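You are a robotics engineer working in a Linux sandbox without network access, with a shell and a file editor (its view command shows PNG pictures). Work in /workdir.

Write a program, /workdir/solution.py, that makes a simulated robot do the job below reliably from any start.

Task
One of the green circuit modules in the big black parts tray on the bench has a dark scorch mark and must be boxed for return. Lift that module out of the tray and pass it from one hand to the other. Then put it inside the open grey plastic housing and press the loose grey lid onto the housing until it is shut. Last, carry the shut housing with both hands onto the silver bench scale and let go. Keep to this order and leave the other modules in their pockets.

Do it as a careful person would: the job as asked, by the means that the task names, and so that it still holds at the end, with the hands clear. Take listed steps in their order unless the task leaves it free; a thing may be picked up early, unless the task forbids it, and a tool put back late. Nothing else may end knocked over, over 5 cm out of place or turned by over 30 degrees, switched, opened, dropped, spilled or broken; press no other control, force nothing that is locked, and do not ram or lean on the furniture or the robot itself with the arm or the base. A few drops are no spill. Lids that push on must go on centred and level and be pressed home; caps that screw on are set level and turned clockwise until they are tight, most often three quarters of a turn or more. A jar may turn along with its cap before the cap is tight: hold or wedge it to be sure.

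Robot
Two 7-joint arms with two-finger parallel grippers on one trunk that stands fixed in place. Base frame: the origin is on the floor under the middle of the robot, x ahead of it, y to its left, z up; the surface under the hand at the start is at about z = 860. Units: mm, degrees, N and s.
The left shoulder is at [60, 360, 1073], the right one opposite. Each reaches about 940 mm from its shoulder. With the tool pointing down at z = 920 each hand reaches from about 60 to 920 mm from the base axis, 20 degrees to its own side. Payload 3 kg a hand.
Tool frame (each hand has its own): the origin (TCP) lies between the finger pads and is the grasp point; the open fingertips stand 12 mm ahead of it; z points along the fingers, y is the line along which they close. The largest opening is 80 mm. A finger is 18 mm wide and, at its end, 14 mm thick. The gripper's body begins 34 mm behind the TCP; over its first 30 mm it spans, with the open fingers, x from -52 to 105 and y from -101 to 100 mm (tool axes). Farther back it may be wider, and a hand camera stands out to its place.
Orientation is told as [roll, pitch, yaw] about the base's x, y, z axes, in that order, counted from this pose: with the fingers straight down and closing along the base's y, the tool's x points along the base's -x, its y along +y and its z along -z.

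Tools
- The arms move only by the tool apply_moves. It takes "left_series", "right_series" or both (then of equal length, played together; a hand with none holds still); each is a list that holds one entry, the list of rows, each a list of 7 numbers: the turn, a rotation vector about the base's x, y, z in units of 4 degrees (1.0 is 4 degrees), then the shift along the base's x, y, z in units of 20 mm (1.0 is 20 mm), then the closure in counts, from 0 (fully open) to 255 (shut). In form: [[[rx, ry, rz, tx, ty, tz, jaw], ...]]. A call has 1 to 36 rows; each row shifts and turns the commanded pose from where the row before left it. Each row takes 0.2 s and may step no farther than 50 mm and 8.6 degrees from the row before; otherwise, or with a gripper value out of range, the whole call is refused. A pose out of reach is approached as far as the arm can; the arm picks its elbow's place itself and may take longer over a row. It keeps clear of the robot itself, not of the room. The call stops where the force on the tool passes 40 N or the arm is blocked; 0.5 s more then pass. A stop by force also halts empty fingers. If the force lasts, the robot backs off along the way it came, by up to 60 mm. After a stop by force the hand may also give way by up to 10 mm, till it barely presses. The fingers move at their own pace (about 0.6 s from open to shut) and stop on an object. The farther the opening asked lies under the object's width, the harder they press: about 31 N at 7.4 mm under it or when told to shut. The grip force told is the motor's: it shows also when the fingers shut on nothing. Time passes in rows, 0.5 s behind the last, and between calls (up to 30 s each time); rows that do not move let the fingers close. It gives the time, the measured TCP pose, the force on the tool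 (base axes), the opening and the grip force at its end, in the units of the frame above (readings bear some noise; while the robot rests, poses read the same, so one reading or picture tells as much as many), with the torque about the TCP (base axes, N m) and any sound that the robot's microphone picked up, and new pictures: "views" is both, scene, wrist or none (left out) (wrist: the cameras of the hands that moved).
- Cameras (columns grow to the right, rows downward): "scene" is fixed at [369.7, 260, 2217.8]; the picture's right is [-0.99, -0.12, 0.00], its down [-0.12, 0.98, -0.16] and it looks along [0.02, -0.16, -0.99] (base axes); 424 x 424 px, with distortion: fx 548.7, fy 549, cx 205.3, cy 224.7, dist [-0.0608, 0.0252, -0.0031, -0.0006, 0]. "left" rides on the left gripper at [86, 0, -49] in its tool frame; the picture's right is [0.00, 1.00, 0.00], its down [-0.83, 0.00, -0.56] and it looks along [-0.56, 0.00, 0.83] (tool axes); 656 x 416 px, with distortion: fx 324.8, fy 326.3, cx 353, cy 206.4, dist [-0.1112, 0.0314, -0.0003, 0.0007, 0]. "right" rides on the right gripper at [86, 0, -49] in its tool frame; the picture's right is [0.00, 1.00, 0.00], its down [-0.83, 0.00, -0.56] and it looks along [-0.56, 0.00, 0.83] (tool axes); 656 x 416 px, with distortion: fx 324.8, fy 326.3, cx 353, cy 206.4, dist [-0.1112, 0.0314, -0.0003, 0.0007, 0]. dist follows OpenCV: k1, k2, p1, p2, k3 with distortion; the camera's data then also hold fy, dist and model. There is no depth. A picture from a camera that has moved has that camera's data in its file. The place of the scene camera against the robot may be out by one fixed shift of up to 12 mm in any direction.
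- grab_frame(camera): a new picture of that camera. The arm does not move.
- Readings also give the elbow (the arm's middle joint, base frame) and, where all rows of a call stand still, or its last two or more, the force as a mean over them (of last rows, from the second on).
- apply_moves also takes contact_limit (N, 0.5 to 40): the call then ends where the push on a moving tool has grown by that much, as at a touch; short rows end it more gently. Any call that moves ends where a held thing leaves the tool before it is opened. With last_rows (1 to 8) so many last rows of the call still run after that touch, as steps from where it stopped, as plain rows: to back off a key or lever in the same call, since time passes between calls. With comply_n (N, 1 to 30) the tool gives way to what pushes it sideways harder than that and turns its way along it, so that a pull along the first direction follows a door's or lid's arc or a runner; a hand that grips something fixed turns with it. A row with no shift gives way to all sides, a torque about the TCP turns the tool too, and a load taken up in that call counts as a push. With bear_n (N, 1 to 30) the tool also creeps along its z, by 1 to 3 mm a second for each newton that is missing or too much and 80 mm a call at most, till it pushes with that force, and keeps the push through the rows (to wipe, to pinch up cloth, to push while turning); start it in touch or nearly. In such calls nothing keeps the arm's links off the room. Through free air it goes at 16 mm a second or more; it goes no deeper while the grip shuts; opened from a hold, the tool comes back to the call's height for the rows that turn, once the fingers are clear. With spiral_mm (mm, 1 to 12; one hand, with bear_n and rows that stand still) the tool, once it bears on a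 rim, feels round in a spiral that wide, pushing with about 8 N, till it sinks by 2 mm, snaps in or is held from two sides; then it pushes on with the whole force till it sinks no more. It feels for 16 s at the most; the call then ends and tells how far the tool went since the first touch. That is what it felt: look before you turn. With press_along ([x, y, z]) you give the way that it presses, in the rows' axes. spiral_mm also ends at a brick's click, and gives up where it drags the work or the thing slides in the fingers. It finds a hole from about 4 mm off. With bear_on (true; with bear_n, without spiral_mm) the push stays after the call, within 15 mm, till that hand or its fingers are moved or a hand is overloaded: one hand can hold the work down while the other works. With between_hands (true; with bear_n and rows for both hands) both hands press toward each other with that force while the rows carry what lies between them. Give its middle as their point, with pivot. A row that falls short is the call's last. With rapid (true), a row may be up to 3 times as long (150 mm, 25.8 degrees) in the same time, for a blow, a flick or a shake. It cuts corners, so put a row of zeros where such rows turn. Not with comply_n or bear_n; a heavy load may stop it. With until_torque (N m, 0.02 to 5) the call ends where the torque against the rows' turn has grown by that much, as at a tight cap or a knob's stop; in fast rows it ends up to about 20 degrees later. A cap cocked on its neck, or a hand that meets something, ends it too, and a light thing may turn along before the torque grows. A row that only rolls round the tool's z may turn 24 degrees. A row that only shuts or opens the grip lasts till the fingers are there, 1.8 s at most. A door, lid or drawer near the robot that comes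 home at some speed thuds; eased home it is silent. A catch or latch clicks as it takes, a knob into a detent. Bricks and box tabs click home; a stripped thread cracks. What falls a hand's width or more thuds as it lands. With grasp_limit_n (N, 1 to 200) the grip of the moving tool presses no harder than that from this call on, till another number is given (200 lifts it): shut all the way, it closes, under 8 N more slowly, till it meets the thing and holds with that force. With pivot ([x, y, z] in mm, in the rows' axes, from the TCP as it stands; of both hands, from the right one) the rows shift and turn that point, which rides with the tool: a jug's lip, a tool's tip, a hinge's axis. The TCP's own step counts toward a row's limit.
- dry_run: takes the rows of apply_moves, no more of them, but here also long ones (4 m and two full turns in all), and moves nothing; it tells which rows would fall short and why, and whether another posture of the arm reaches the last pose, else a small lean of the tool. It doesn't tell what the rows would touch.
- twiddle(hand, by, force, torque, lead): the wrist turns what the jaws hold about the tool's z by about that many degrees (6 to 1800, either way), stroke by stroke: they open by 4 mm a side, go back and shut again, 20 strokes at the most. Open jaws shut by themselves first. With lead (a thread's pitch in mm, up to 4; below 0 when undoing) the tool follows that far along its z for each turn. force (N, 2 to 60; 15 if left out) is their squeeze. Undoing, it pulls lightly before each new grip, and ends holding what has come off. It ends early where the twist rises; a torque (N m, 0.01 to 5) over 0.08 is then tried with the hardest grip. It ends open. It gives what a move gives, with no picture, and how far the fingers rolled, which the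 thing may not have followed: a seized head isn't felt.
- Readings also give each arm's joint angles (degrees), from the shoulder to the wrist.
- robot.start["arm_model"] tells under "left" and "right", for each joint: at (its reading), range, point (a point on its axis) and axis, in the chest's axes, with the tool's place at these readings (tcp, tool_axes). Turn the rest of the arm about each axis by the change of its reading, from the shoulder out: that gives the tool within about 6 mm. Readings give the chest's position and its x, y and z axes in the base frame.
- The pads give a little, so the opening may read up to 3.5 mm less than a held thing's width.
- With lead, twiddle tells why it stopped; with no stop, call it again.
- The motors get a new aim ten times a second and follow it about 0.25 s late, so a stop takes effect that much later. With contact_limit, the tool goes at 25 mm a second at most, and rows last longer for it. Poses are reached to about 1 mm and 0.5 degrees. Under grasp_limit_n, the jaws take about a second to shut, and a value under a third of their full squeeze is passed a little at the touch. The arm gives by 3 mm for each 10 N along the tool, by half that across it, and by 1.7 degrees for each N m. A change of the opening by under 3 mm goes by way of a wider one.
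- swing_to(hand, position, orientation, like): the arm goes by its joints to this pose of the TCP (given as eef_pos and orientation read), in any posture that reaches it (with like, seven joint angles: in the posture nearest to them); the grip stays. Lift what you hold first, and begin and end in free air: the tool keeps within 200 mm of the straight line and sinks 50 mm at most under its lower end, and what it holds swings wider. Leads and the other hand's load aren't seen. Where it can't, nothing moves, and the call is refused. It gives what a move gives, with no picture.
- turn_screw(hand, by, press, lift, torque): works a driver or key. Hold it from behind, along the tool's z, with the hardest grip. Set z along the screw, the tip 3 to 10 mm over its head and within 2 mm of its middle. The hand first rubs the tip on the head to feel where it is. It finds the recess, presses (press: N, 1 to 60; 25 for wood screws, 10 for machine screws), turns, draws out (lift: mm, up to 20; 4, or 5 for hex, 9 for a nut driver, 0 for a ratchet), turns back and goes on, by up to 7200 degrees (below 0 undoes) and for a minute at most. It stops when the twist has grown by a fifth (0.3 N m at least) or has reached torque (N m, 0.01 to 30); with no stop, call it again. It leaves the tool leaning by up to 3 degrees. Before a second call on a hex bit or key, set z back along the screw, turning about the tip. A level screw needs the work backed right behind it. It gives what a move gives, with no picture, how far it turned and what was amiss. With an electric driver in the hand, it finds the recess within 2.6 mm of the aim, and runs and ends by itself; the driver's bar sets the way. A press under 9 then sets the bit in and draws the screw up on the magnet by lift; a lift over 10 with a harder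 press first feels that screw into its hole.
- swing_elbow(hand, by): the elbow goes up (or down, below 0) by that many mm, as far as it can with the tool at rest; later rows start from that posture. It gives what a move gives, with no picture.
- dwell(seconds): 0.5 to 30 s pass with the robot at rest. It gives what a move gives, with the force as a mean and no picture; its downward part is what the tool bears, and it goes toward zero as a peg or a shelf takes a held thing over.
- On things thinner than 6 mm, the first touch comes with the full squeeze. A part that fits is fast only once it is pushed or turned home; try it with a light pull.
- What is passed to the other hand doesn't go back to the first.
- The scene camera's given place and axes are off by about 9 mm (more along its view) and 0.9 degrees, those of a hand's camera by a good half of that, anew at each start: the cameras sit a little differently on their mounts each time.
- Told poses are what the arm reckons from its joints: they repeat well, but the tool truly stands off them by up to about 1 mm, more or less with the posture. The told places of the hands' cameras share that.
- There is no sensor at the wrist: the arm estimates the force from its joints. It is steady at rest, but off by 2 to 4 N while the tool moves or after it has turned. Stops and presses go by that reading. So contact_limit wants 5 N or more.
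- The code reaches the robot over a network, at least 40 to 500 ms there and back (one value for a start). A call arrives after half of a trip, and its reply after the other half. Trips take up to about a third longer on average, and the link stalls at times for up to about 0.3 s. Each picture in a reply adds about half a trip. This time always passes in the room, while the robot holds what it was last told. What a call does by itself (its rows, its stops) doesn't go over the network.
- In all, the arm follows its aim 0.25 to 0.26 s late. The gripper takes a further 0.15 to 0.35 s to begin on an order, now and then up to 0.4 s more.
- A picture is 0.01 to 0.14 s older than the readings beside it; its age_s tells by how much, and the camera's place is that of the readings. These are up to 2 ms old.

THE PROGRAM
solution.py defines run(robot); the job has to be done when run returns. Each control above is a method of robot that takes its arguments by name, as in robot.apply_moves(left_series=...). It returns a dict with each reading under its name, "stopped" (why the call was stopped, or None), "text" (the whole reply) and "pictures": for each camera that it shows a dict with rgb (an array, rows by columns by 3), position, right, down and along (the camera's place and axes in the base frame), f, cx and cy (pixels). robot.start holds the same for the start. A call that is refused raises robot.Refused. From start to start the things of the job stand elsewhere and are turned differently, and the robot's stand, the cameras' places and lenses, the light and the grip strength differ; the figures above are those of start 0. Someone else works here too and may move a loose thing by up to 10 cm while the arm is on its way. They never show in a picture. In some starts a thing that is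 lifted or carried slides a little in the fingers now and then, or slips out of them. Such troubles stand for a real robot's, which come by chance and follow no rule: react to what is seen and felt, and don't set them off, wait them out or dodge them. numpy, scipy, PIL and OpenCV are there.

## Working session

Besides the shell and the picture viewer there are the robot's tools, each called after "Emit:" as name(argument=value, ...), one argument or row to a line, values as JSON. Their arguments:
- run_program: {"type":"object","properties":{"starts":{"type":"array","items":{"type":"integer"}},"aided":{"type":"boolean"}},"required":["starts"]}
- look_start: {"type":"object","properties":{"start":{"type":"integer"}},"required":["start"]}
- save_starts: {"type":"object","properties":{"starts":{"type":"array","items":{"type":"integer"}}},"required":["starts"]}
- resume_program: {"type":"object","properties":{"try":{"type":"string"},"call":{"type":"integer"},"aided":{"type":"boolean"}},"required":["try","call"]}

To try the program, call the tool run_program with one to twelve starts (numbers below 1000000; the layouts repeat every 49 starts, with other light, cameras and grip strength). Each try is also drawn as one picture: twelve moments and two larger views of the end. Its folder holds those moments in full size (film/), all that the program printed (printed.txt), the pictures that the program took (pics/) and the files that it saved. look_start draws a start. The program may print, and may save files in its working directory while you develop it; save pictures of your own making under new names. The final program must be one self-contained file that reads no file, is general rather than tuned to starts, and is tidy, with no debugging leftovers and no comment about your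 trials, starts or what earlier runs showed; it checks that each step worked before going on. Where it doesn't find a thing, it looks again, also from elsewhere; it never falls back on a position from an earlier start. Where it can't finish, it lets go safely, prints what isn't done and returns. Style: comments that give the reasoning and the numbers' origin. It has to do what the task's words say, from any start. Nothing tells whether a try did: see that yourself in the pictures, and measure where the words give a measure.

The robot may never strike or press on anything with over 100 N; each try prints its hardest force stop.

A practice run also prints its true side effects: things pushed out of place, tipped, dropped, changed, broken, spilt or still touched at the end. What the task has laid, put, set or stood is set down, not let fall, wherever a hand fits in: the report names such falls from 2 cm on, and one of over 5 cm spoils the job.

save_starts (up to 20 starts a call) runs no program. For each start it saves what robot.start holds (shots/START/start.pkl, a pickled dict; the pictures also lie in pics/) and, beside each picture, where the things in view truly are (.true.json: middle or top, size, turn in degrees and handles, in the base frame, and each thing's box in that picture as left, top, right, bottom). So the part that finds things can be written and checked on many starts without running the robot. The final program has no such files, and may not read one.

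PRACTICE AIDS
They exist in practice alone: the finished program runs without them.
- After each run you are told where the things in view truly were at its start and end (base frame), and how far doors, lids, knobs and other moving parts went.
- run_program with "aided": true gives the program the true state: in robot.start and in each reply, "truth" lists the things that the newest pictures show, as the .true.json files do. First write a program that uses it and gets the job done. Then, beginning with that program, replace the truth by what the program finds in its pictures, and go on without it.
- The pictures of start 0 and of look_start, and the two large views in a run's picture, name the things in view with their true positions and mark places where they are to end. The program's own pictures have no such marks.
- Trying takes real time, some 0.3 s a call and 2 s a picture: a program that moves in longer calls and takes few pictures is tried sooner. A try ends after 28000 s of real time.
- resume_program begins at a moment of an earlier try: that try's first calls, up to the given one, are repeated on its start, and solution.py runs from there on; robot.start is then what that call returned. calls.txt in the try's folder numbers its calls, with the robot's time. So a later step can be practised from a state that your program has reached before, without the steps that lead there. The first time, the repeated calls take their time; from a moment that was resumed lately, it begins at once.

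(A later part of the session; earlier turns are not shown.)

```bash
cd /workdir && cat src/p3_sight.py
```

```text
# ---------------------------------------------------------------- what the parts look like

# Points on a part's edges, the edges' directions there, the blocks (two corners each) that may
# hide them, and the height of the face by which the part is searched for.
Model = namedtuple('Model', 'points tangents blocks face')


def polygon(corners, z, rounding=2.0):
    """Points 3 apart along the sides, short of the corners, each with its side's direction."""
    rows = []
    for a, b in zip(np.array(corners, float), np.roll(corners, -1, 0)):
        length = np.linalg.norm(b - a)
        along = (b - a) / length
        rows += [(*a + s * along, z, *along, 0)
                 for s in np.linspace(rounding, length - rounding, int((length - 2 * rounding) / 3) + 1)]
    return rows


def rectangle(x0, x1, y0, y1, z, rounding=2.0):
    return polygon([(x0, y0), (x1, y0), (x1, y1), (x0, y1)], z, rounding)


def border(half_x, half_y, z, rounding=2.0):
    return rectangle(-half_x, half_x, -half_y, half_y, z, rounding)


def circle(x, y, radius, z):
    return [(x + radius * np.cos(a), y + radius * np.sin(a), z, -np.sin(a), np.cos(a), 0)
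            for a in np.arange(16) * np.pi / 8]


def posts(corners, *heights):
    return [(x, y, z, 0, 0, 1) for x, y in corners for z in heights]


def solid(*blocks):
    """Blocks given as x0, x1, y0, y1, z0, z1."""
    return np.array(blocks, float).reshape(-1, 3, 2).swapaxes(1, 2)


def model(edges, blocks, face):
    edges = np.array(edges, float)
    return Model(edges[:, :3], edges[:, 3:], solid(*blocks), face)


def lid_model(top, edges=(), blocks=()):
    """Plate (3 thick), skirt, window and label."""
    window = (-43.2, 11, 32.3, 56.2)
    round_window = ((-54.5, 54.5, -67.5, 32.3), (-54.5, 54.5, 56.2, 67.5),
                    (-54.5, -43.2, 0, 60), (11, 54.5, 0, 60))
    return model([*border(54.5, 67.5, top), *border(55, 68, top - 10, 5), *rectangle(*window, top),
                  *rectangle(*window, top - 3), *rectangle(4, 44.4, -64.5, -46.1, top), *edges],
                 [*((*sides, top - 10, top) for sides in round_window), *blocks], top)


def module_model(edges):
    """The board, the coil on it, and further edges."""
    return model([*polygon(BOARD, 10), *circle(-26, -26, 10, 16), *edges],
                 [(-43, 43, -56, 18, 0, 10), (-43, 11, -56, 56, 0, 10), (-33, -19, -33, -19, 10, 16),
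                  *((*sides, 10, top) for *sides, top in COMPONENTS)], 10)


BOARD = [(-43, -56), (43, -56), (43, 18), (11, 18), (11, 56), (-43, 56)]
# Sides and top of the connector, the shielding can, the white block and the large chip.
COMPONENTS = [(-38.6, 7.3, 34.3, 52, 30), (19, 37.8, -47.6, -25.8, 14.8),
              (19.7, 32.8, -3.6, 7.3, 14.8), (-23.1, -1, 4.2, 20.2, 13.2)]
MODELS = {
    'housing': model(border(50.6, 63.5, 38, 7) + border(47.5, 60.4, 38, 5) + border(50.6, 63.5, 0, 7),
                     [(-50.6, -47.5, -63.5, 63.5, 0, 38), (47.5, 50.6, -63.5, 63.5, 0, 38),
                      (-50.6, 50.6, -63.5, -60.4, 0, 38), (-50.6, 50.6, 60.4, 63.5, 0, 38),
                      (-50.6, 50.6, -63.5, 63.5, 0, FLOOR)], 38),
    'lid': lid_model(0),
    'shut housing': lid_model(SHUT, border(50.6, 63.5, 0, 7), [(-50.6, 50.6, -63.5, 63.5, 0, 38)]),
    'scale': model(border(83.4, 108.4, 18.5, 18) + rectangle(-30, 30, -98, -74, 18.5)       # plate, display
                   + circle(*TARE_BUTTON[:2], 9, 18.5), [(-83.4, 83.4, -108.4, 108.4, 0, 18.5)], 18.5),
    'module': module_model([row for top in COMPONENTS for row in rectangle(*top)]
                           + rectangle(-36.5, 5.2, 36.1, 49.9, 30) + circle(-26, -26, 7.4, 16.3)),
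    # From the hand that holds it, the module is seen nearly edge-on: its sides tell the most.
    'module side': module_model(polygon(BOARD, 0) + polygon(BOARD, 8.4) + circle(-26, -26, 10, 10)
                                + posts(BOARD, *np.linspace(1.5, 7, 9)))}
# A finger in the tool frame, counted from its pad's face: the end, and the shank that slants out.
FINGER = solid((-9, 9, 0, 15, -6, 12), (-10, 10, 6, 25, -20, -3), (-11, 11, 12, 40, -34, -18))


def hidden(points, eye, blocks):
    """Which points have one of the blocks between them and the eye."""
    rays = (eye - points)[:, None]
    rays = np.where(np.abs(rays) < 1e-6, 1e-6, rays)
    # The blocks are taken a little small, so that they do not hide their own edges.
    low, high = ((blocks[:, side] + inset - points[:, None]) / rays for side, inset in ((0, 0.3), (1, -0.3)))
    enter, leave = np.minimum(low, high).max(-1), np.maximum(low, high).min(-1)
    return ((enter < leave) & (leave > 0) & (enter < 1)).any(1)


# ---------------------------------------------------------------- pictures

class Shot:
    """A hand camera's picture, with the parts of it that the fingers cover."""

    def __init__(self, picture, tool, opening, mount):
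        self.rgb = picture['rgb'].astype(np.float32)
        self.told = frame(*picture['position'])
        axes = np.column_stack([picture['right'], picture['down'], picture['along']])
        self.told[:3, :3] = Rotation.from_matrix(axes).as_matrix()
        self.focus = np.array([picture['f'], picture['fy']])
        self.middle = np.array([picture['cx'], picture['cy']])
        self.distortion = picture['dist']
        self.fingers = [tool @ frame(yaw=half) @ frame(y=opening / 2) for half in (0, 180)]
        self.aim(mount)

    def aim(self, mount):
        """Sets how far the camera truly sits off its told place."""
        self.pose = self.told @ mount
        self.in_the_way = []
        self.free = np.ones(self.rgb.shape[:2], np.float32)
        for finger in self.fingers:
            self.cover(finger, FINGER)

    def project(self, points):
        """Pixels of points in the base frame; far outside the picture for those behind it."""
        local = carry(inv(self.pose), points)
        x, y = (np.clip(local[..., i] / np.maximum(local[..., 2], 1), -2, 2) for i in (0, 1))
        k1, k2, p1, p2, k3 = self.distortion
        r2 = x * x + y * y
        gain = 1 + r2 * (k1 + r2 * (k2 + r2 * k3)) + 2 * p1 * y + 2 * p2 * x
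        return np.stack([x * gain + p2 * r2, y * gain + p1 * r2], -1) * self.focus + self.middle

    def cover(self, pose, blocks):
        """Notes something that stands in front of what is looked for."""
        self.in_the_way.append((pose, blocks))
        for block in blocks:
            corners = self.project(carry(pose, np.array(list(itertools.product(*block.T)))))
            cv2.fillConvexPoly(self.free, cv2.convexHull(corners.astype(np.int32)), 0)

    def sees(self, points, pose, blocks):
        """Which of a part's points are in the picture, and not behind itself or anything else."""
        pixels = self.project(carry(pose, points))
        seen = ((pixels > 3) & (pixels < np.array(self.free.shape[::-1]) - 4)).all(1)
        for place, solid_ in [(pose, blocks), *self.in_the_way]:
            seen &= ~hidden(carry(inv(place) @ pose, points), (inv(place) @ self.pose)[:3, 3], solid_)
        return seen

    def colours(self, pixels):
        return cv2.remap(self.rgb, pixels.astype(np.float32), None, cv2.INTER_LINEAR,
                         borderMode=cv2.BORDER_REPLICATE)

    def plan_view(self, xs, ys, z):
        """What lies at this height, drawn as from straight above: colours, and where it is seen."""
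        pixels = self.project(np.stack(np.broadcast_arrays(xs[:, None], ys, z), -1)).astype(np.float32)
        return self.colours(pixels), cv2.remap(self.free, pixels, None, cv2.INTER_LINEAR) > 0.99

    def patch(self, model, pose, x0, x1, y0, y1):
        """Colours at those points of a patch of a part's face that are in view, 2 apart."""
        points = np.array([(x, y, model.face + 0.5)
                           for x in np.arange(x0, x1 + 1, 2) for y in np.arange(y0, y1 + 1, 2)])
        return self.colours(self.project(carry(pose, points))[None])[0, self.sees(points, pose, model.blocks)]


def bench_colour(shot):
    """The bench is neutral and light, and fills most of a picture from above."""
    colours = shot.rgb[shot.free > 0]
    low, high = np.percentile(colours[:, 1], (60, 90))
    return np.median(colours[(colours[:, 1] >= low) & (colours[:, 1] <= high)], 0)


class Camera:
    """A hand's camera. Its colour cast is taken from its first picture, which is of the bench."""

    def __init__(self, arms, hand):
        self.arms, self.hand = arms, hand
        self.mount, self.cast = np.eye(4), None

    def shot(self):
        picture = self.arms.listen(self.arms.robot.grab_frame(camera=self.hand))['pictures'][self.hand]
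        shot = Shot(picture, self.arms.pose(self.hand), self.arms.width(self.hand), self.mount)
        if self.cast is None:
            self.cast = bench_colour(shot)
        shot.rgb *= self.cast[1] / self.cast
        return shot


def greenish(colours):
    """A board has 12 % less blue than green, the bench as much and the tray 8 % more."""
    red, green, blue = np.moveaxis(colours, -1, 0)
    return (blue < 0.945 * green) & (blue > 0.7 * green) & (red < 1.04 * green) & (green > 50)


# ---------------------------------------------------------------- finding and measuring a part

FAINT = 0.015       # change of brightness per pixel, as a share, at which an edge counts half
# Support for a pose. Chance edges give up to 0.3, and the best look-alike in a picture about 0.5;
# glare and shadow leave the true pose between 0.5 and 0.85.
SLIGHT, FAIR, GOOD, CERTAIN = 0.3, 0.4, 0.5, 0.64


def edge_field(colours, seen):
    """Thin edges as complex numbers, the direction doubled: both flanks count alike, texture cancels."""
    dx, dy = np.gradient(np.log(cv2.GaussianBlur(colours.mean(-1), (0, 0), 0.8) + 15))
    slope = (dx + 1j * dy) * cv2.erode(seen.astype(np.uint8), np.ones((5, 5)))
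    size = np.abs(slope)
    across = np.array([dx, dy]) / (size + 1e-9)
    crest = size >= np.maximum(*(map_coordinates(size, np.indices(size.shape) + way * across, order=1)
                                 for way in (-1, 1)))
    return gaussian_filter(crest * slope ** 2 / (size ** 2 + FAINT ** 2), 1.2)


def candidates(model, shot, z):
    """Level poses at this z, best first, whose face lies along the edges of the picture.

    One FFT per yaw scores every place, on cells of 3 mm. Each quarter turn keeps its own peaks,
    since a rectangle scores fairly well when turned by that much.
    """
    distance = (z + model.face - shot.pose[2, 3]) / shot.pose[2, 2]
    xs, ys = (shot.pose[i, 3] + distance * shot.pose[i, 2] + np.arange(-distance, distance, 1.5) for i in (0, 1))
    colours, seen = shot.plan_view(xs, ys, z + model.face)
    field = edge_field(colours, seen)[::2, ::2].astype(np.complex64)
    shape = [scipy.fft.next_fast_len(size + 47) for size in field.shape]    # room for the largest part
    spectrum = scipy.fft.fft2(field, shape)
    on_face = model.points[:, 2] == model.face
    places, tangents = (v[on_face, 0] + 1j * v[on_face, 1] for v in (model.points, model.tangents))

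    def scores(yaw):
        turn = np.exp(1j * np.radians(yaw))
        template = np.zeros(shape, np.complex64)
        cells = -places * turn / 3
        np.add.at(template, (np.rint(cells.real).astype(int), np.rint(cells.imag).astype(int)),
                  -np.conj(tangents * turn) ** 2)
        return scipy.fft.ifft2(spectrum * scipy.fft.fft2(template)).real[:len(field), :len(field.T)]
    peaks = []
    for yaws in np.arange(-45, 315, 3).reshape(4, -1):
        maps = np.array([scores(yaw) for yaw in yaws])
        best = maps.max(0) * seen[::2, ::2]
        peaks += [(best[i, j], xs[2 * i], ys[2 * j], z, yaws[maps[:, i, j].argmax()])
                  for i, j in np.argwhere((best == cv2.dilate(best, np.ones((11, 11)))) & (best > 0))]
    return (frame(*peak[1:]) for peak in sorted(peaks, reverse=True))


def clues(model, pose, shot, slack):
    """Looks across each visible point of the model for edges nearby that run the same way.

    Returns, per point: its edge's direction, how a small twist of the part moves it across that
    (pixels per mm or degree), and the offsets (pixels) and strengths (0 to 1) of the five best edges.
    """
    places = carry(pose, model.points)
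    pixels = shot.project(places)
    ahead = shot.project(places + 0.1 * model.tangents @ pose[:3, :3].T) - pixels
    per_mm = shot.focus[0] / np.maximum(carry(inv(shot.pose), places)[:, 2], 1)
    length = np.linalg.norm(ahead, axis=1)
    keep = shot.sees(model.points, pose, model.blocks) & (length > 0.025 * per_mm)      # not end-on
    if not keep.any():
        return [np.zeros((0, size)) for size in (3, 6, 5, 5)]
    # The models are good to a few tenths of a mm, so no step needs to be finer than half a mm.
    step = np.maximum(per_mm[keep] / 2, 1)[:, None]
    pixels, along = pixels[keep], ahead[keep] / length[keep, None] * step
    across = along[:, ::-1] * (1, -1)
    nudges = np.array([twist(nudge) for nudge in np.eye(6) * 0.1])
    rates = ((shot.project(carry(pose @ nudges, model.points[keep])) - pixels) * across).sum(-1).T / 0.1 / step ** 2
    reach = np.clip(2.5 * np.linalg.norm(rates * slack, axis=1), 4, 60)[:, None]
    offsets = np.arange(-np.ceil(reach.max()) - 2, np.ceil(reach.max()) + 2.1, 0.5)
    lines = pixels[:, None] + offsets[:, None] * across[:, None]
    strips = np.array([shot.colours(lines + shift * along[:, None]) for shift in range(-3, 4)])
    strips = gaussian_filter1d(strips, 1.2, axis=2)
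    profiles = strips.mean(0)
    light = np.linalg.norm(profiles, axis=-1) + 25
    slopes = np.linalg.norm(np.gradient(profiles, 0.5, axis=1), axis=-1) / light
    unevenness = np.linalg.norm(strips.std(0), axis=-1) / light      # along the edge
    before, here, after = slopes[:, :-2], slopes[:, 1:-1], slopes[:, 2:]
    peak = (here > before) & (here >= after) & (np.abs(offsets[1:-1]) < reach)
    strengths = peak * here ** 2 / (here ** 2 + FAINT ** 2 + (1.5 * unevenness[:, 1:-1]) ** 2)
    offsets = offsets[1:-1] + 0.25 * (after - before) / np.maximum(2 * here - before - after, 1e-6)
    best = np.argsort(-strengths * np.exp(-0.5 * (offsets / reach) ** 2), axis=1)[:, :5]
    return model.tangents[keep], rates, *(np.take_along_axis(values, best, 1) for values in (offsets, strengths))


def fit(model, guess, shots, slack):
    """The pose near the guess whose edges lie on those of the pictures, and what share of them does.

    Slack tells how far off the guess may be, in mm and degrees about the part's own axes. A rim
    has two edges close together, and a plain descent may settle on the wrong one. So each round
    sets out from many scattered poses and keeps the best, with a narrower window each time.
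    """
    slack, pose = np.array(slack, float), guess
    prior = np.diag(slack ** -2.0)
    noise = np.random.default_rng(0).standard_normal((120, 6))
    noise[0] = 0
    for scatter, windows in ((25, (8, 5, 3, 2)), (5, (3, 2, 1.4, 1)), (2, (1.4, 1, 0.8)), (0, (0.8, 0.7, 0.7))):
        found = [clues(model, pose, shot, slack if scatter > 2 else slack / 4) for shot in shots]
        tangents, rates, offsets, strengths = (np.concatenate(values) for values in zip(*found))
        if len(rates) < 20:
            return guess, 0.0
        home = untwist(inv(pose) @ guess)
        steps = np.zeros((1, 6))
        if scatter:
            spread = inv(rates.T @ rates / len(rates) / scatter ** 2 + prior)
            steps = noise @ np.linalg.cholesky(spread).T
        for window in windows:
            misses = offsets - (steps @ rates.T)[..., None]
            pulls = strengths * np.exp(-0.5 * (misses / window) ** 2)
            # Neighbouring points share their errors, so eight of them count as one.
            pulls /= (pulls.sum(-1, keepdims=True) + 0.3) * window ** 2 * 8
            normal = np.einsum('mn,ni,nj->mij', pulls.sum(-1), rates, rates, optimize=True) + prior
            right = (pulls * offsets).sum(-1) @ rates + prior @ home
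            steps = np.linalg.solve(normal, right[..., None])[..., 0]
        misses = offsets - (steps @ rates.T)[..., None]
        support = (strengths * np.exp(-0.5 * (misses / max(window, 1)) ** 2)).max(-1)
        best = np.argmax(support.sum(1) / 8 - 0.5 * (((steps - home) / slack) ** 2).sum(1))
        pose = pose @ twist(steps[best])
    # A part that has shifted along one pair of its sides still fits those, so the worse pair counts.
    runs = tangents[:, :2] ** 2
    return pose, (support[best] @ runs / (runs.sum(0) + 3)).min()


def marked(name, pose, shot):
    """Whether the face shows what marks this part out."""
    def tone(*sides):
        greens = shot.patch(MODELS[name], pose, *sides)[:, 1]
        return np.median(greens) if len(greens) > 8 else np.nan
    if name == 'module':        # green along the edges, and scorched in the middle
        margin = np.concatenate([shot.patch(MODELS[name], pose, *sides)
                                 for sides in ((-34, 32, -54, -50), (18, 34, 11, 15), (-24, 0, 23, 25))])
        return (len(margin) > 20 and greenish(margin).mean() > 0.5
                and tone(-20, 8, -14, -6) < 0.7 * np.median(margin[:, 1]))
    if name == 'scale':         # the black button
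        return tone(48, 62, -91, -80) < 0.75 * tone(35, 43, -95, -75)
    return name == 'housing' or tone(30, 43, -63, -48) > 1.12 * tone(20, 44, -42, -30)      # the white label


def sightings(name, shot, heights, allowed, least):
    """The poses, best first, at which the picture shows the part with at least this support.

    It is taken to lie flat. Only a part that can lie at several heights can also lie askew.
    """
    model, found = MODELS[name], []
    for z in heights:
        guesses = filter(allowed, candidates(model, shot, z))
        if name == 'module':    # a sixth of the 1400 points on the board, at the least
            guesses = (guess for guess in guesses if greenish(shot.patch(model, guess, -40, 40, -52, 16)).sum() > 200)
        for guess in itertools.islice(guesses, 12 if name == 'module' else 6):
            pose, support = fit(model, guess, [shot], (4, 4, 5, 0.7, 0.7, 2.5))
            if len(heights) > 1:
                askew = fit(model, fit(model, guess, [shot], (5, 5, 8, 8, 8, 3))[0], [shot], (3, 3, 4, 3, 3, 2))
                if askew[1] > support + 0.05:
                    pose, support = askew
            if support > least and marked(name, pose, shot):
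                if support > CERTAIN:
                    return [pose]
                found.append((support, pose))
    return [pose for _, pose in sorted(found, key=lambda pair: -pair[0])]


def solve_mount(shots, poses):
    """The camera's true place on its mount, from a level thing on the bench as fitted in each shot.

    Returns that, the thing's pose, and the worst misfit in units of a fit's usual error.
    """
    seen = [inv(shot.pose) @ pose for shot, pose in zip(shots, poses)]

    def misfit(values):
        thing = frame(*values[6:8], BENCH, values[8])
        errors = [untwist(inv(thing) @ shot.told @ twist(values[:6]) @ relative) / (0.5, 0.5, 0.7, 0.3, 0.3, 0.15)
                  for shot, relative in zip(shots, seen)]
        return np.r_[np.ravel(errors), values[:6] / (4, 4, 4, 0.5, 0.5, 0.5)]
    result = least_squares(misfit, [0] * 6 + [*poses[0][:2, 3], yaw_of(poses[0])], loss='soft_l1')
    return twist(result.x[:6]), frame(*result.x[6:8], BENCH, result.x[8]), np.abs(result.fun).max()


def find_mount(shots, housing):
    """A camera sits some 5 mm and half a degree off its told place. Seen from all round, the
    housing must stay in one place and on the bench, which tells that error to about 1 mm."""
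    poses = []
    for shot in shots:
        found = sightings('housing', shot, [BENCH], lambda pose: apart(pose, housing)[0] < 30, GOOD)
        if not found:
            raise Setback('the housing was lost from sight while a camera was being set')
        poses.append(facing(found[0], housing))
    for _ in range(3):
        mount, housing, misfit = solve_mount(shots, poses)
        for shot in shots:
            shot.aim(mount)
        poses = [fit(MODELS['housing'], housing, [shot], (1.5, 1.5, 1.5, 0.5, 0.5, 0.5))[0] for shot in shots]
    if misfit > 5:
        raise Setback('the views of the housing disagree')
    return mount


def largest_blob(mask):
    """The largest patch of a mask, or an empty mask if all are mere specks."""
    mask = cv2.morphologyEx(mask.astype(np.uint8), cv2.MORPH_OPEN, np.ones((5, 5)))
    _, labels, stats, _ = cv2.connectedComponentsWithStats(mask)
    areas = np.r_[0, stats[1:, cv2.CC_STAT_AREA]]
    return (labels == areas.argmax()) & (areas.max() > 400)


def furniture(shot):
    """The x of the bench's near edge, and the boxes of tray and tester, which stand square to it.

    None, if the picture does not show them.
    """
    xs, ys = np.arange(50, 1000, 2.0), shot.pose[1, 3] + np.arange(-400, 450, 2.0)
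    colours, seen = shot.plan_view(xs, ys, BENCH)
    light = np.median(np.where(seen, colours[..., 1], 0), 1)
    edge = xs[3 + np.argmax((light[6:] - light[:-6]) * light[6:])]      # from dim floor to light bench
    behind = (xs > edge + 100)[:, None]
    # The tray's outline is that of its foot or of its rim, which stands out 19 farther all round.
    front, left = -np.inf, np.inf
    for z, overhang in ((BENCH, 19), (BENCH + TRAY_HEIGHT, 0)):
        colours, seen = shot.plan_view(xs, ys, z)
        _, green, blue = np.moveaxis(cv2.blur(colours, (3, 3)), -1, 0)
        tray = largest_blob(seen & behind & (green < 0.52 * bench_colour(shot)[1])
                            & (blue > 0.97 * green) & (blue < 1.3 * green))
        if not tray.any():
            return None
        front = max(front, np.percentile(xs[tray.argmax(0)[tray.any(0)]], 30) - overhang)
        left = min(left, np.percentile(ys[::-1][tray[:, ::-1].argmax(1)[tray.any(1)]], 80) + overhang)
    # The tester's blue panel lies 55 up, in a case that is 20 longer and 12 wider.
    colours, seen = shot.plan_view(xs, ys, BENCH + 55)
    rows, columns = np.nonzero(largest_blob(seen & behind & (colours[..., 2] > 1.6 * colours[..., 0] + 10)))
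    if not rows.size:
        return None
    near, right = xs[rows.min()] - 20, ys[columns.min()] - 12
    return edge, {'tray': Box(frame(front + 300, left - 400, BENCH), 285, 385, 15, BENCH + TRAY_HEIGHT),
                  'tester': Box(frame(near + 150, right + 130, BENCH), 150, 130, 0, BENCH + TESTER_HEIGHT)}
```

```bash
cd /workdir && sed -n 1,300p src/p5_job.py
```

```text
# ---------------------------------------------------------------- the job

TRAVEL = BENCH + TRAY_HEIGHT + 25       # what is higher than this passes over all on the bench
PARK = {LEFT: tip(420, 530, 1100), RIGHT: tip(420, -500, 1100)}
INWARD = {LEFT: -1, RIGHT: 1}           # the way each wrist has most room to turn
CAMERA = np.array([86.0, 0.0, -49.0])   # in the tool frame; it looks 34 degrees toward the fingers

# How to look at each part: from how far and at what tilt (a lid glares from straight above), and
# how high over the bench it may lie. The usual height comes first; a fit bridges steps of 16.
Look = namedtuple('Look', 'distance tilt heights')
LOOKS = {'module': Look(210, 0, (49, 65, 2, 18, 33, 81, 97)),
         'housing': Look(210, 0, (0,)),
         'lid': Look(210, 25, (STAND_HEIGHT + LID[2], SHUT, LID[2], 26, 74)),
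         'shut housing': Look(210, 25, (0, SCALE[2])),
         'scale': Look(300, 0, (0,))}
# Slack of a fit. From a slant the two edges of the housing's rim, 3 apart, are easily mixed up, so
# such a view only trims what the same camera has measured from above.
NEAR, TRIM = (3, 3, 1.5, 1, 1, 2), (1.2, 1.2, 0.7, 0.3, 0.3, 0.6)

Hold = namedtuple('Hold', 'name grip sound')       # not sound once the thing has shifted in the grip


def view(target, distance, yaw, tilt):
    """The tool pose from which the camera sees the target, so many degrees off straight down.

    The target comes 5 degrees over the picture's middle, away from the fingers.
    """
    tool = frame(yaw=yaw, pitch=34 - tilt) @ DOWN
    sight = (frame(yaw=yaw, pitch=5 - tilt) @ DOWN)[:3, 2]
    return frame(*target - distance * sight - tool[:3, :3] @ CAMERA) @ tool


class Job:
    """Each step can be taken up again from whatever state a setback has left."""

    def __init__(self, robot):
        self.arms = Arms(robot)
        self.cameras = {hand: Camera(self.arms, hand) for hand in HANDS}
        self.at = {}                                # where each thing was last seen
        self.fixed = {}                             # boxes of the tray, the tester, the lid's stand
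        self.edge = None                            # x of the bench's near edge
        self.held = {hand: None for hand in HANDS}
        self.lifted = set()                         # things that have left their first place
        self.doubted = None                         # where the housing last failed to show
        self.passed = False                         # whether the module has changed hands
        self.steps = ['bearings', 'module', 'lid', 'carry']     # what is still to do

    @property
    def case(self):
        """The name that the housing goes by now."""
        return 'housing' if 'lid' in self.steps else 'shut housing'

    # ------------------------------------------------------------ getting about

    def boxes(self, *without):
        """All that stands on the bench."""
        boxes = dict(self.fixed, scale=Box(self.at['scale'], *SCALE[:2] - 15, 15, BENCH + SCALE[2] + 3))
        boxes[self.case] = Box(level(self.at[self.case]), *HOUSING[:2], 0, BENCH + HOUSING[2])
        if 'lid' in self.steps:
            boxes['lid'] = Box(level(self.at['lid']), *LID[:2], 0, self.at['lid'][2, 3])
        in_hand = [hold.name for hold in self.held.values() if hold]
        return {name: box for name, box in boxes.items() if name not in (*without, *in_hand)}

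    def along_tray(self):
        """The x of the tray's front and the y of its two ends. The bench is at least that long."""
        tray = self.fixed['tray']
        (x, y), length = tray.pose[:2, 3], tray.half_y + tray.radius
        return x - tray.half_x - tray.radius, y - length, y + length

    def raised(self, hand, pose):
        """The pose lifted, if need be, till the gripper and what it holds can travel."""
        lowest = carry(pose, hand_points(80))[:, 2].min()
        if self.held[hand]:
            name, grip, _ = self.held[hand]
            lowest = min(lowest, carry(pose @ inv(grip.pose), MODELS[name].points)[:, 2].min() - 10)
        return up(pose, max(0, TRAVEL - lowest))

    def fly(self, goals):
        """Up, across and down."""
        self.arms.move({hand: [self.raised(hand, self.arms.pose(hand)), self.raised(hand, goal), goal]
                        for hand, goal in goals.items()},
                       step=25 if any(self.held[hand] for hand in goals) else 45)

    def travel(self, hand, goal):
        """Flies there, once the other hand is out of the way."""
        self.park(RIGHT if hand == LEFT else LEFT)
        self.fly({hand: goal})

    def park(self, hand):
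        pose = PARK[hand]
        if self.held[hand]:     # a load waits over the bench, not over the floor
            _, right_end, left_end = self.along_tray()
            y = left_end + 100 if hand == LEFT else right_end + 130
            pose = self.raised(hand, frame(self.edge + 130, y, BENCH, -90) @ self.held[hand].grip.pose)
        if apart(self.arms.pose(hand), pose)[0] > 20:
            self.fly({hand: pose})

    # ------------------------------------------------------------ looking

    def shot(self, hand):
        """A picture of what lies beyond the hand and its load."""
        shot = self.cameras[hand].shot()
        if self.held[hand]:
            name, grip, _ = self.held[hand]
            shot.cover(self.arms.pose(hand) @ inv(grip.pose), MODELS[name].blocks)
        return shot

    def look_at(self, hand, target, distance, yaw, tilt):
        """A picture from this view, or from the nearest one to it that is in reach."""
        if self.held[hand]:
            distance, tilt = distance + 50, tilt + 15
        elif self.arms.width(hand) < 70:
            self.arms.jaws({hand: 80})
        for lean, turn in itertools.product((0, 15, 30, 45), (0, 30, -30)):
            pose = self.raised(hand, view(target, distance, (yaw + turn) * INWARD[hand], tilt + lean))
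            if tilt + lean <= 60 and in_reach(hand, pose):
                self.travel(hand, pose)
                return self.shot(hand)
        return None

    def spot(self, name, shot, least):
        """Where a picture, if there is one, shows the thing. Only a module lies in the tray."""
        def allowed(pose):
            return pose[0, 3] > self.edge and (name == 'module' or clearance(
                frame(*pose[:2, 3], BENCH), np.zeros((1, 3)), [self.fixed['tray'], self.fixed['tester']]) > 25)
        heights = BENCH + np.array(LOOKS[name].heights)
        if name in self.at:
            heights = sorted(heights, key=lambda z: abs(z - self.at[name][2, 3]))
        return sightings(name, shot, heights, allowed, least) if shot else []

    def hunches(self, hand, name):
        """Where a thing may be: where it was, then wherever it shows from high over the bench."""
        front, right_end, left_end = self.along_tray()
        xs = [(self.edge + front) / 2] + [front + 130, front + 330] * (name == 'module')
        places = [np.array([x, y, BENCH + 40]) for x in xs for y in np.arange(left_end + 100, right_end, -280)]
        first = {'module': (front + 130, left_end - 180), 'lid': (front - 100, right_end + 260)}
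        first = first.get(name, (front - 100, left_end - 100))
        if name in self.at:
            first = self.at[name][:2, 3]
            yield self.at[name]
        for place in sorted(places, key=lambda place: np.linalg.norm(place[:2] - first)):
            yield from self.spot(name, self.look_at(hand, place, 400, 0, 8), SLIGHT)[:2]

    def locate(self, hand, name):
        """Finds a thing that lies free, and measures it from close by."""
        distance, tilt, _ = LOOKS[name]
        for pose, yaw in zip(self.hunches(hand, name), itertools.cycle((0, 60, 120))):
            for _ in range(3):
                target = (pose @ frame(z=MODELS[name].face))[:3, 3]
                found = self.spot(name, self.look_at(hand, target, distance, yaw, tilt), GOOD)
                if not found:
                    break
                moved, pose = apart(found[0], pose)[0], found[0]
                if moved < 35:      # else it lay too far out in the picture to be measured well
                    self.at[name] = facing(pose, self.at.get(name, pose)) if name == 'housing' else pose
                    return self.at[name]
        raise Setback(f'the {name} is nowhere to be seen')

    def track(self, name, shots, slack):
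        """Checks that a thing is still about where it was, and measures it anew."""
        pose, support = fit(MODELS[name], self.at[name], shots, slack)
        if support < FAIR:
            raise Setback(f'the {name} is not where it was')
        self.at[name] = pose
        return pose

    def check_housing(self):
        """A last look before a load is given up, in case someone has just moved the housing.

        From so low a neighbour may hide it, so the same place is not doubted twice.
        """
        housing = self.at['housing']
        if self.doubted is None or apart(self.doubted, housing)[0] > 8:
            if fit(MODELS['housing'], housing, [self.shot(RIGHT)], TRIM)[1] < SLIGHT:
                self.doubted = housing
                raise Setback('the housing is not where it was')

    def in_hand(self, hand, shot, model, slack):
        """Where the held thing is. It may have slid, most easily by pivoting between the pads."""
        tool, grip = self.arms.pose(hand), self.held[hand].grip
        fits = [fit(MODELS[model], tool @ frame(pitch=pivot) @ inv(grip.pose), [shot], slack)
                for pivot in (0, -4, 4, -9, 9, -15, 15)]
        pose, support = max(fits, key=lambda pair: pair[1])
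        if support < SLIGHT:
            self.held[hand] = self.held[hand]._replace(sound=False)
            raise Setback(f'the {self.held[hand].name} has shifted in the {hand} hand')
        return pose

    def get_bearings(self):
        """Learns the bench, the cameras' places on their mounts, and where the things are."""
        for x, y in ((450, 300), (500, 400), (420, 200)):
            overview = self.look_at(LEFT, np.array([x, y, BENCH]), 480, 0, 8)
            if overview and furniture(overview):
                break
        else:
            raise Setback('the tray and the tester cannot be made out')
        self.edge, self.fixed = furniture(overview)
        for hand in HANDS:
            housing = self.locate(hand, 'housing')
            shots = [self.look_at(hand, up(housing, HOUSING[2])[:3, 3], *aspect)
                     for aspect in ((200, 40, 0), (210, 80, 0), (250, 165, 25), (250, 0, 30))]
            self.cameras[hand].mount = find_mount([shot for shot in shots if shot], housing)
        overview.aim(self.cameras[LEFT].mount)
        self.edge, self.fixed = furniture(overview) or (self.edge, self.fixed)
        # The lid lies on a roll of tape, 115 across, whose middle is within 20 of its own.
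        self.fixed['stand'] = Box(level(self.locate(RIGHT, 'lid')), 0, 20, 58, BENCH + STAND_HEIGHT)
        self.locate(LEFT, 'scale')

    # ------------------------------------------------------------ taking hold and letting go

    def note_losses(self):
        """A thing that has left the fingers lies somewhere under where it was."""
        for hand, hold in self.held.items():
            if hold and self.arms.width(hand) < 2:
                pose = level(self.arms.pose(hand) @ inv(hold.grip.pose))
                self.at[hold.name] = up(pose, min(0, BENCH + 55 - pose[2, 3]))
                self.held[hand] = None

    def check_hold(self, hand):
        name = self.held[hand].name
        self.note_losses()
        if not self.held[hand]:
            raise Setback(f'the {name} has slipped out of the {hand} hand')

    def shut_on(self, hand, name, grip):
        """Shuts the jaws (or spreads them), and undoes that unless they stop where they should."""
        self.arms.jaws({hand: 0 if grip.width < grip.opening else grip.width + 7})
        if abs(self.arms.width(hand) - grip.width) > 3:
            self.arms.jaws({hand: grip.opening})
            raise Setback(f'the {hand} hand has missed the {name}')
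        self.held[hand] = Hold(name, grip, True)

    def grasp(self, hand, name, grip, hover):
        """Comes down on a thing that has just been located, after a last look from close by."""
        self.arms.jaws({hand: grip.opening})
        self.travel(hand, self.at[name] @ frame(z=hover) @ grip.pose)
        thing = self.track(name, [self.shot(hand)], NEAR)
        self.arms.move({hand: [thing @ frame(z=28) @ grip.pose]}, step=15)
        if self.arms.feel({hand: [thing @ frame(z=20) @ grip.pose, thing @ grip.pose]}) > 4.5:
            raise Setback(f'the fingers met something on their way to the {name}')
        self.shut_on(hand, name, grip)

    def let_go(self, hand, rise=45):
        self.check_hold(hand)
        (name, grip, _), self.held[hand] = self.held[hand], None
        self.at[name] = level(self.arms.pose(hand) @ inv(grip.pose))
        self.arms.jaws({hand: grip.opening})
        self.arms.move({hand: [up(self.arms.pose(hand), rise)]}, step=12)

    def take_up(self, hand, name, grips):
        """Lifts a thing by the first of the grips, or, if that has no room, by the roomiest."""
        pose = self.locate(hand, name)
        in_tray = clearance(pose, np.zeros((1, 3)), [self.fixed['tray']]) < 0
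        boxes = (self.boxes('tray') if in_tray else self.boxes(name)).values()
        rooms = [room(hand, pose @ grip.pose, grip.opening, boxes) for grip in grips]
        self.grasp(hand, name, grips[0 if rooms[0] > 0 else np.argmax(rooms)], hover=65)
        self.lifted.add(name)
        self.arms.move({hand: [up(self.arms.pose(hand), 25)]}, step=6)
        self.check_hold(hand)

    def set_down(self, hand, next_grip):
        """Lays the load on a bare part of the bench near by, where the next grip will have room."""
        name, grip, _ = self.held[hand]
        front, right_end, left_end = self.along_tray()
        z = BENCH + LID[2] * (name == 'lid')
        spots = np.array([frame(x, y, z, yaw) for x in np.arange(self.edge + 75, front - 60, 25)
                          for y in np.arange(right_end + 70, left_end, 25) for yaw in range(0, 360, 30)])
        boxes = self.boxes().values()
        free = np.min([clearance(spots, outline(*LID[:2]), boxes),
                       *(room(hand, spots @ each.pose, each.opening, boxes) for each in (grip, next_grip))], 0)
        distance = np.linalg.norm(spots[:, :3, 3] - self.arms.pose(hand)[:3, 3], axis=1)
        goal = spots[np.argmax(np.minimum(free, 20) - 0.01 * distance)] @ grip.pose
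        self.travel(hand, up(goal, 40))
        self.arms.feel({hand: [up(goal, -1)]})
        self.let_go(hand)

    def pick(self, hand, name, grip):
        """Sees to it that the hand holds the thing by this very grip."""
        if not self.held[hand]:
            self.take_up(hand, name, [grip, *SPARE_GRIPS[name]])
        if self.held[hand].grip is not grip or not self.held[hand].sound:
            self.set_down(hand, grip)
            self.take_up(hand, name, [grip])

    # ------------------------------------------------------------ making room

    def slide_needed(self):
        """A slide that makes room at the housing, or None if it can stay where it is."""
        housing, scale, boxes = level(self.at[self.case]), self.at['scale'], self.boxes(self.case)
        # Till the module is in, either end of the housing can be the connector's.
        halves = np.array([housing, housing @ frame(yaw=180)][:2 if 'module' in self.steps else 1])
        # Room for all steps at once saves a later slide; in a tight spot, take them one by one.
        trials = [(self.steps[:count], ENOUGH) for count in range(len(self.steps), 0, -1)]
        for steps, wanted in [*trials, (self.steps[:1], SCANT)]:
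            work = work_room(halves, steps, scale, boxes)
            if work.max() >= wanted:
                self.at[self.case] = self.at[self.case] @ frame(yaw=180 * work.argmax())
                return None
```

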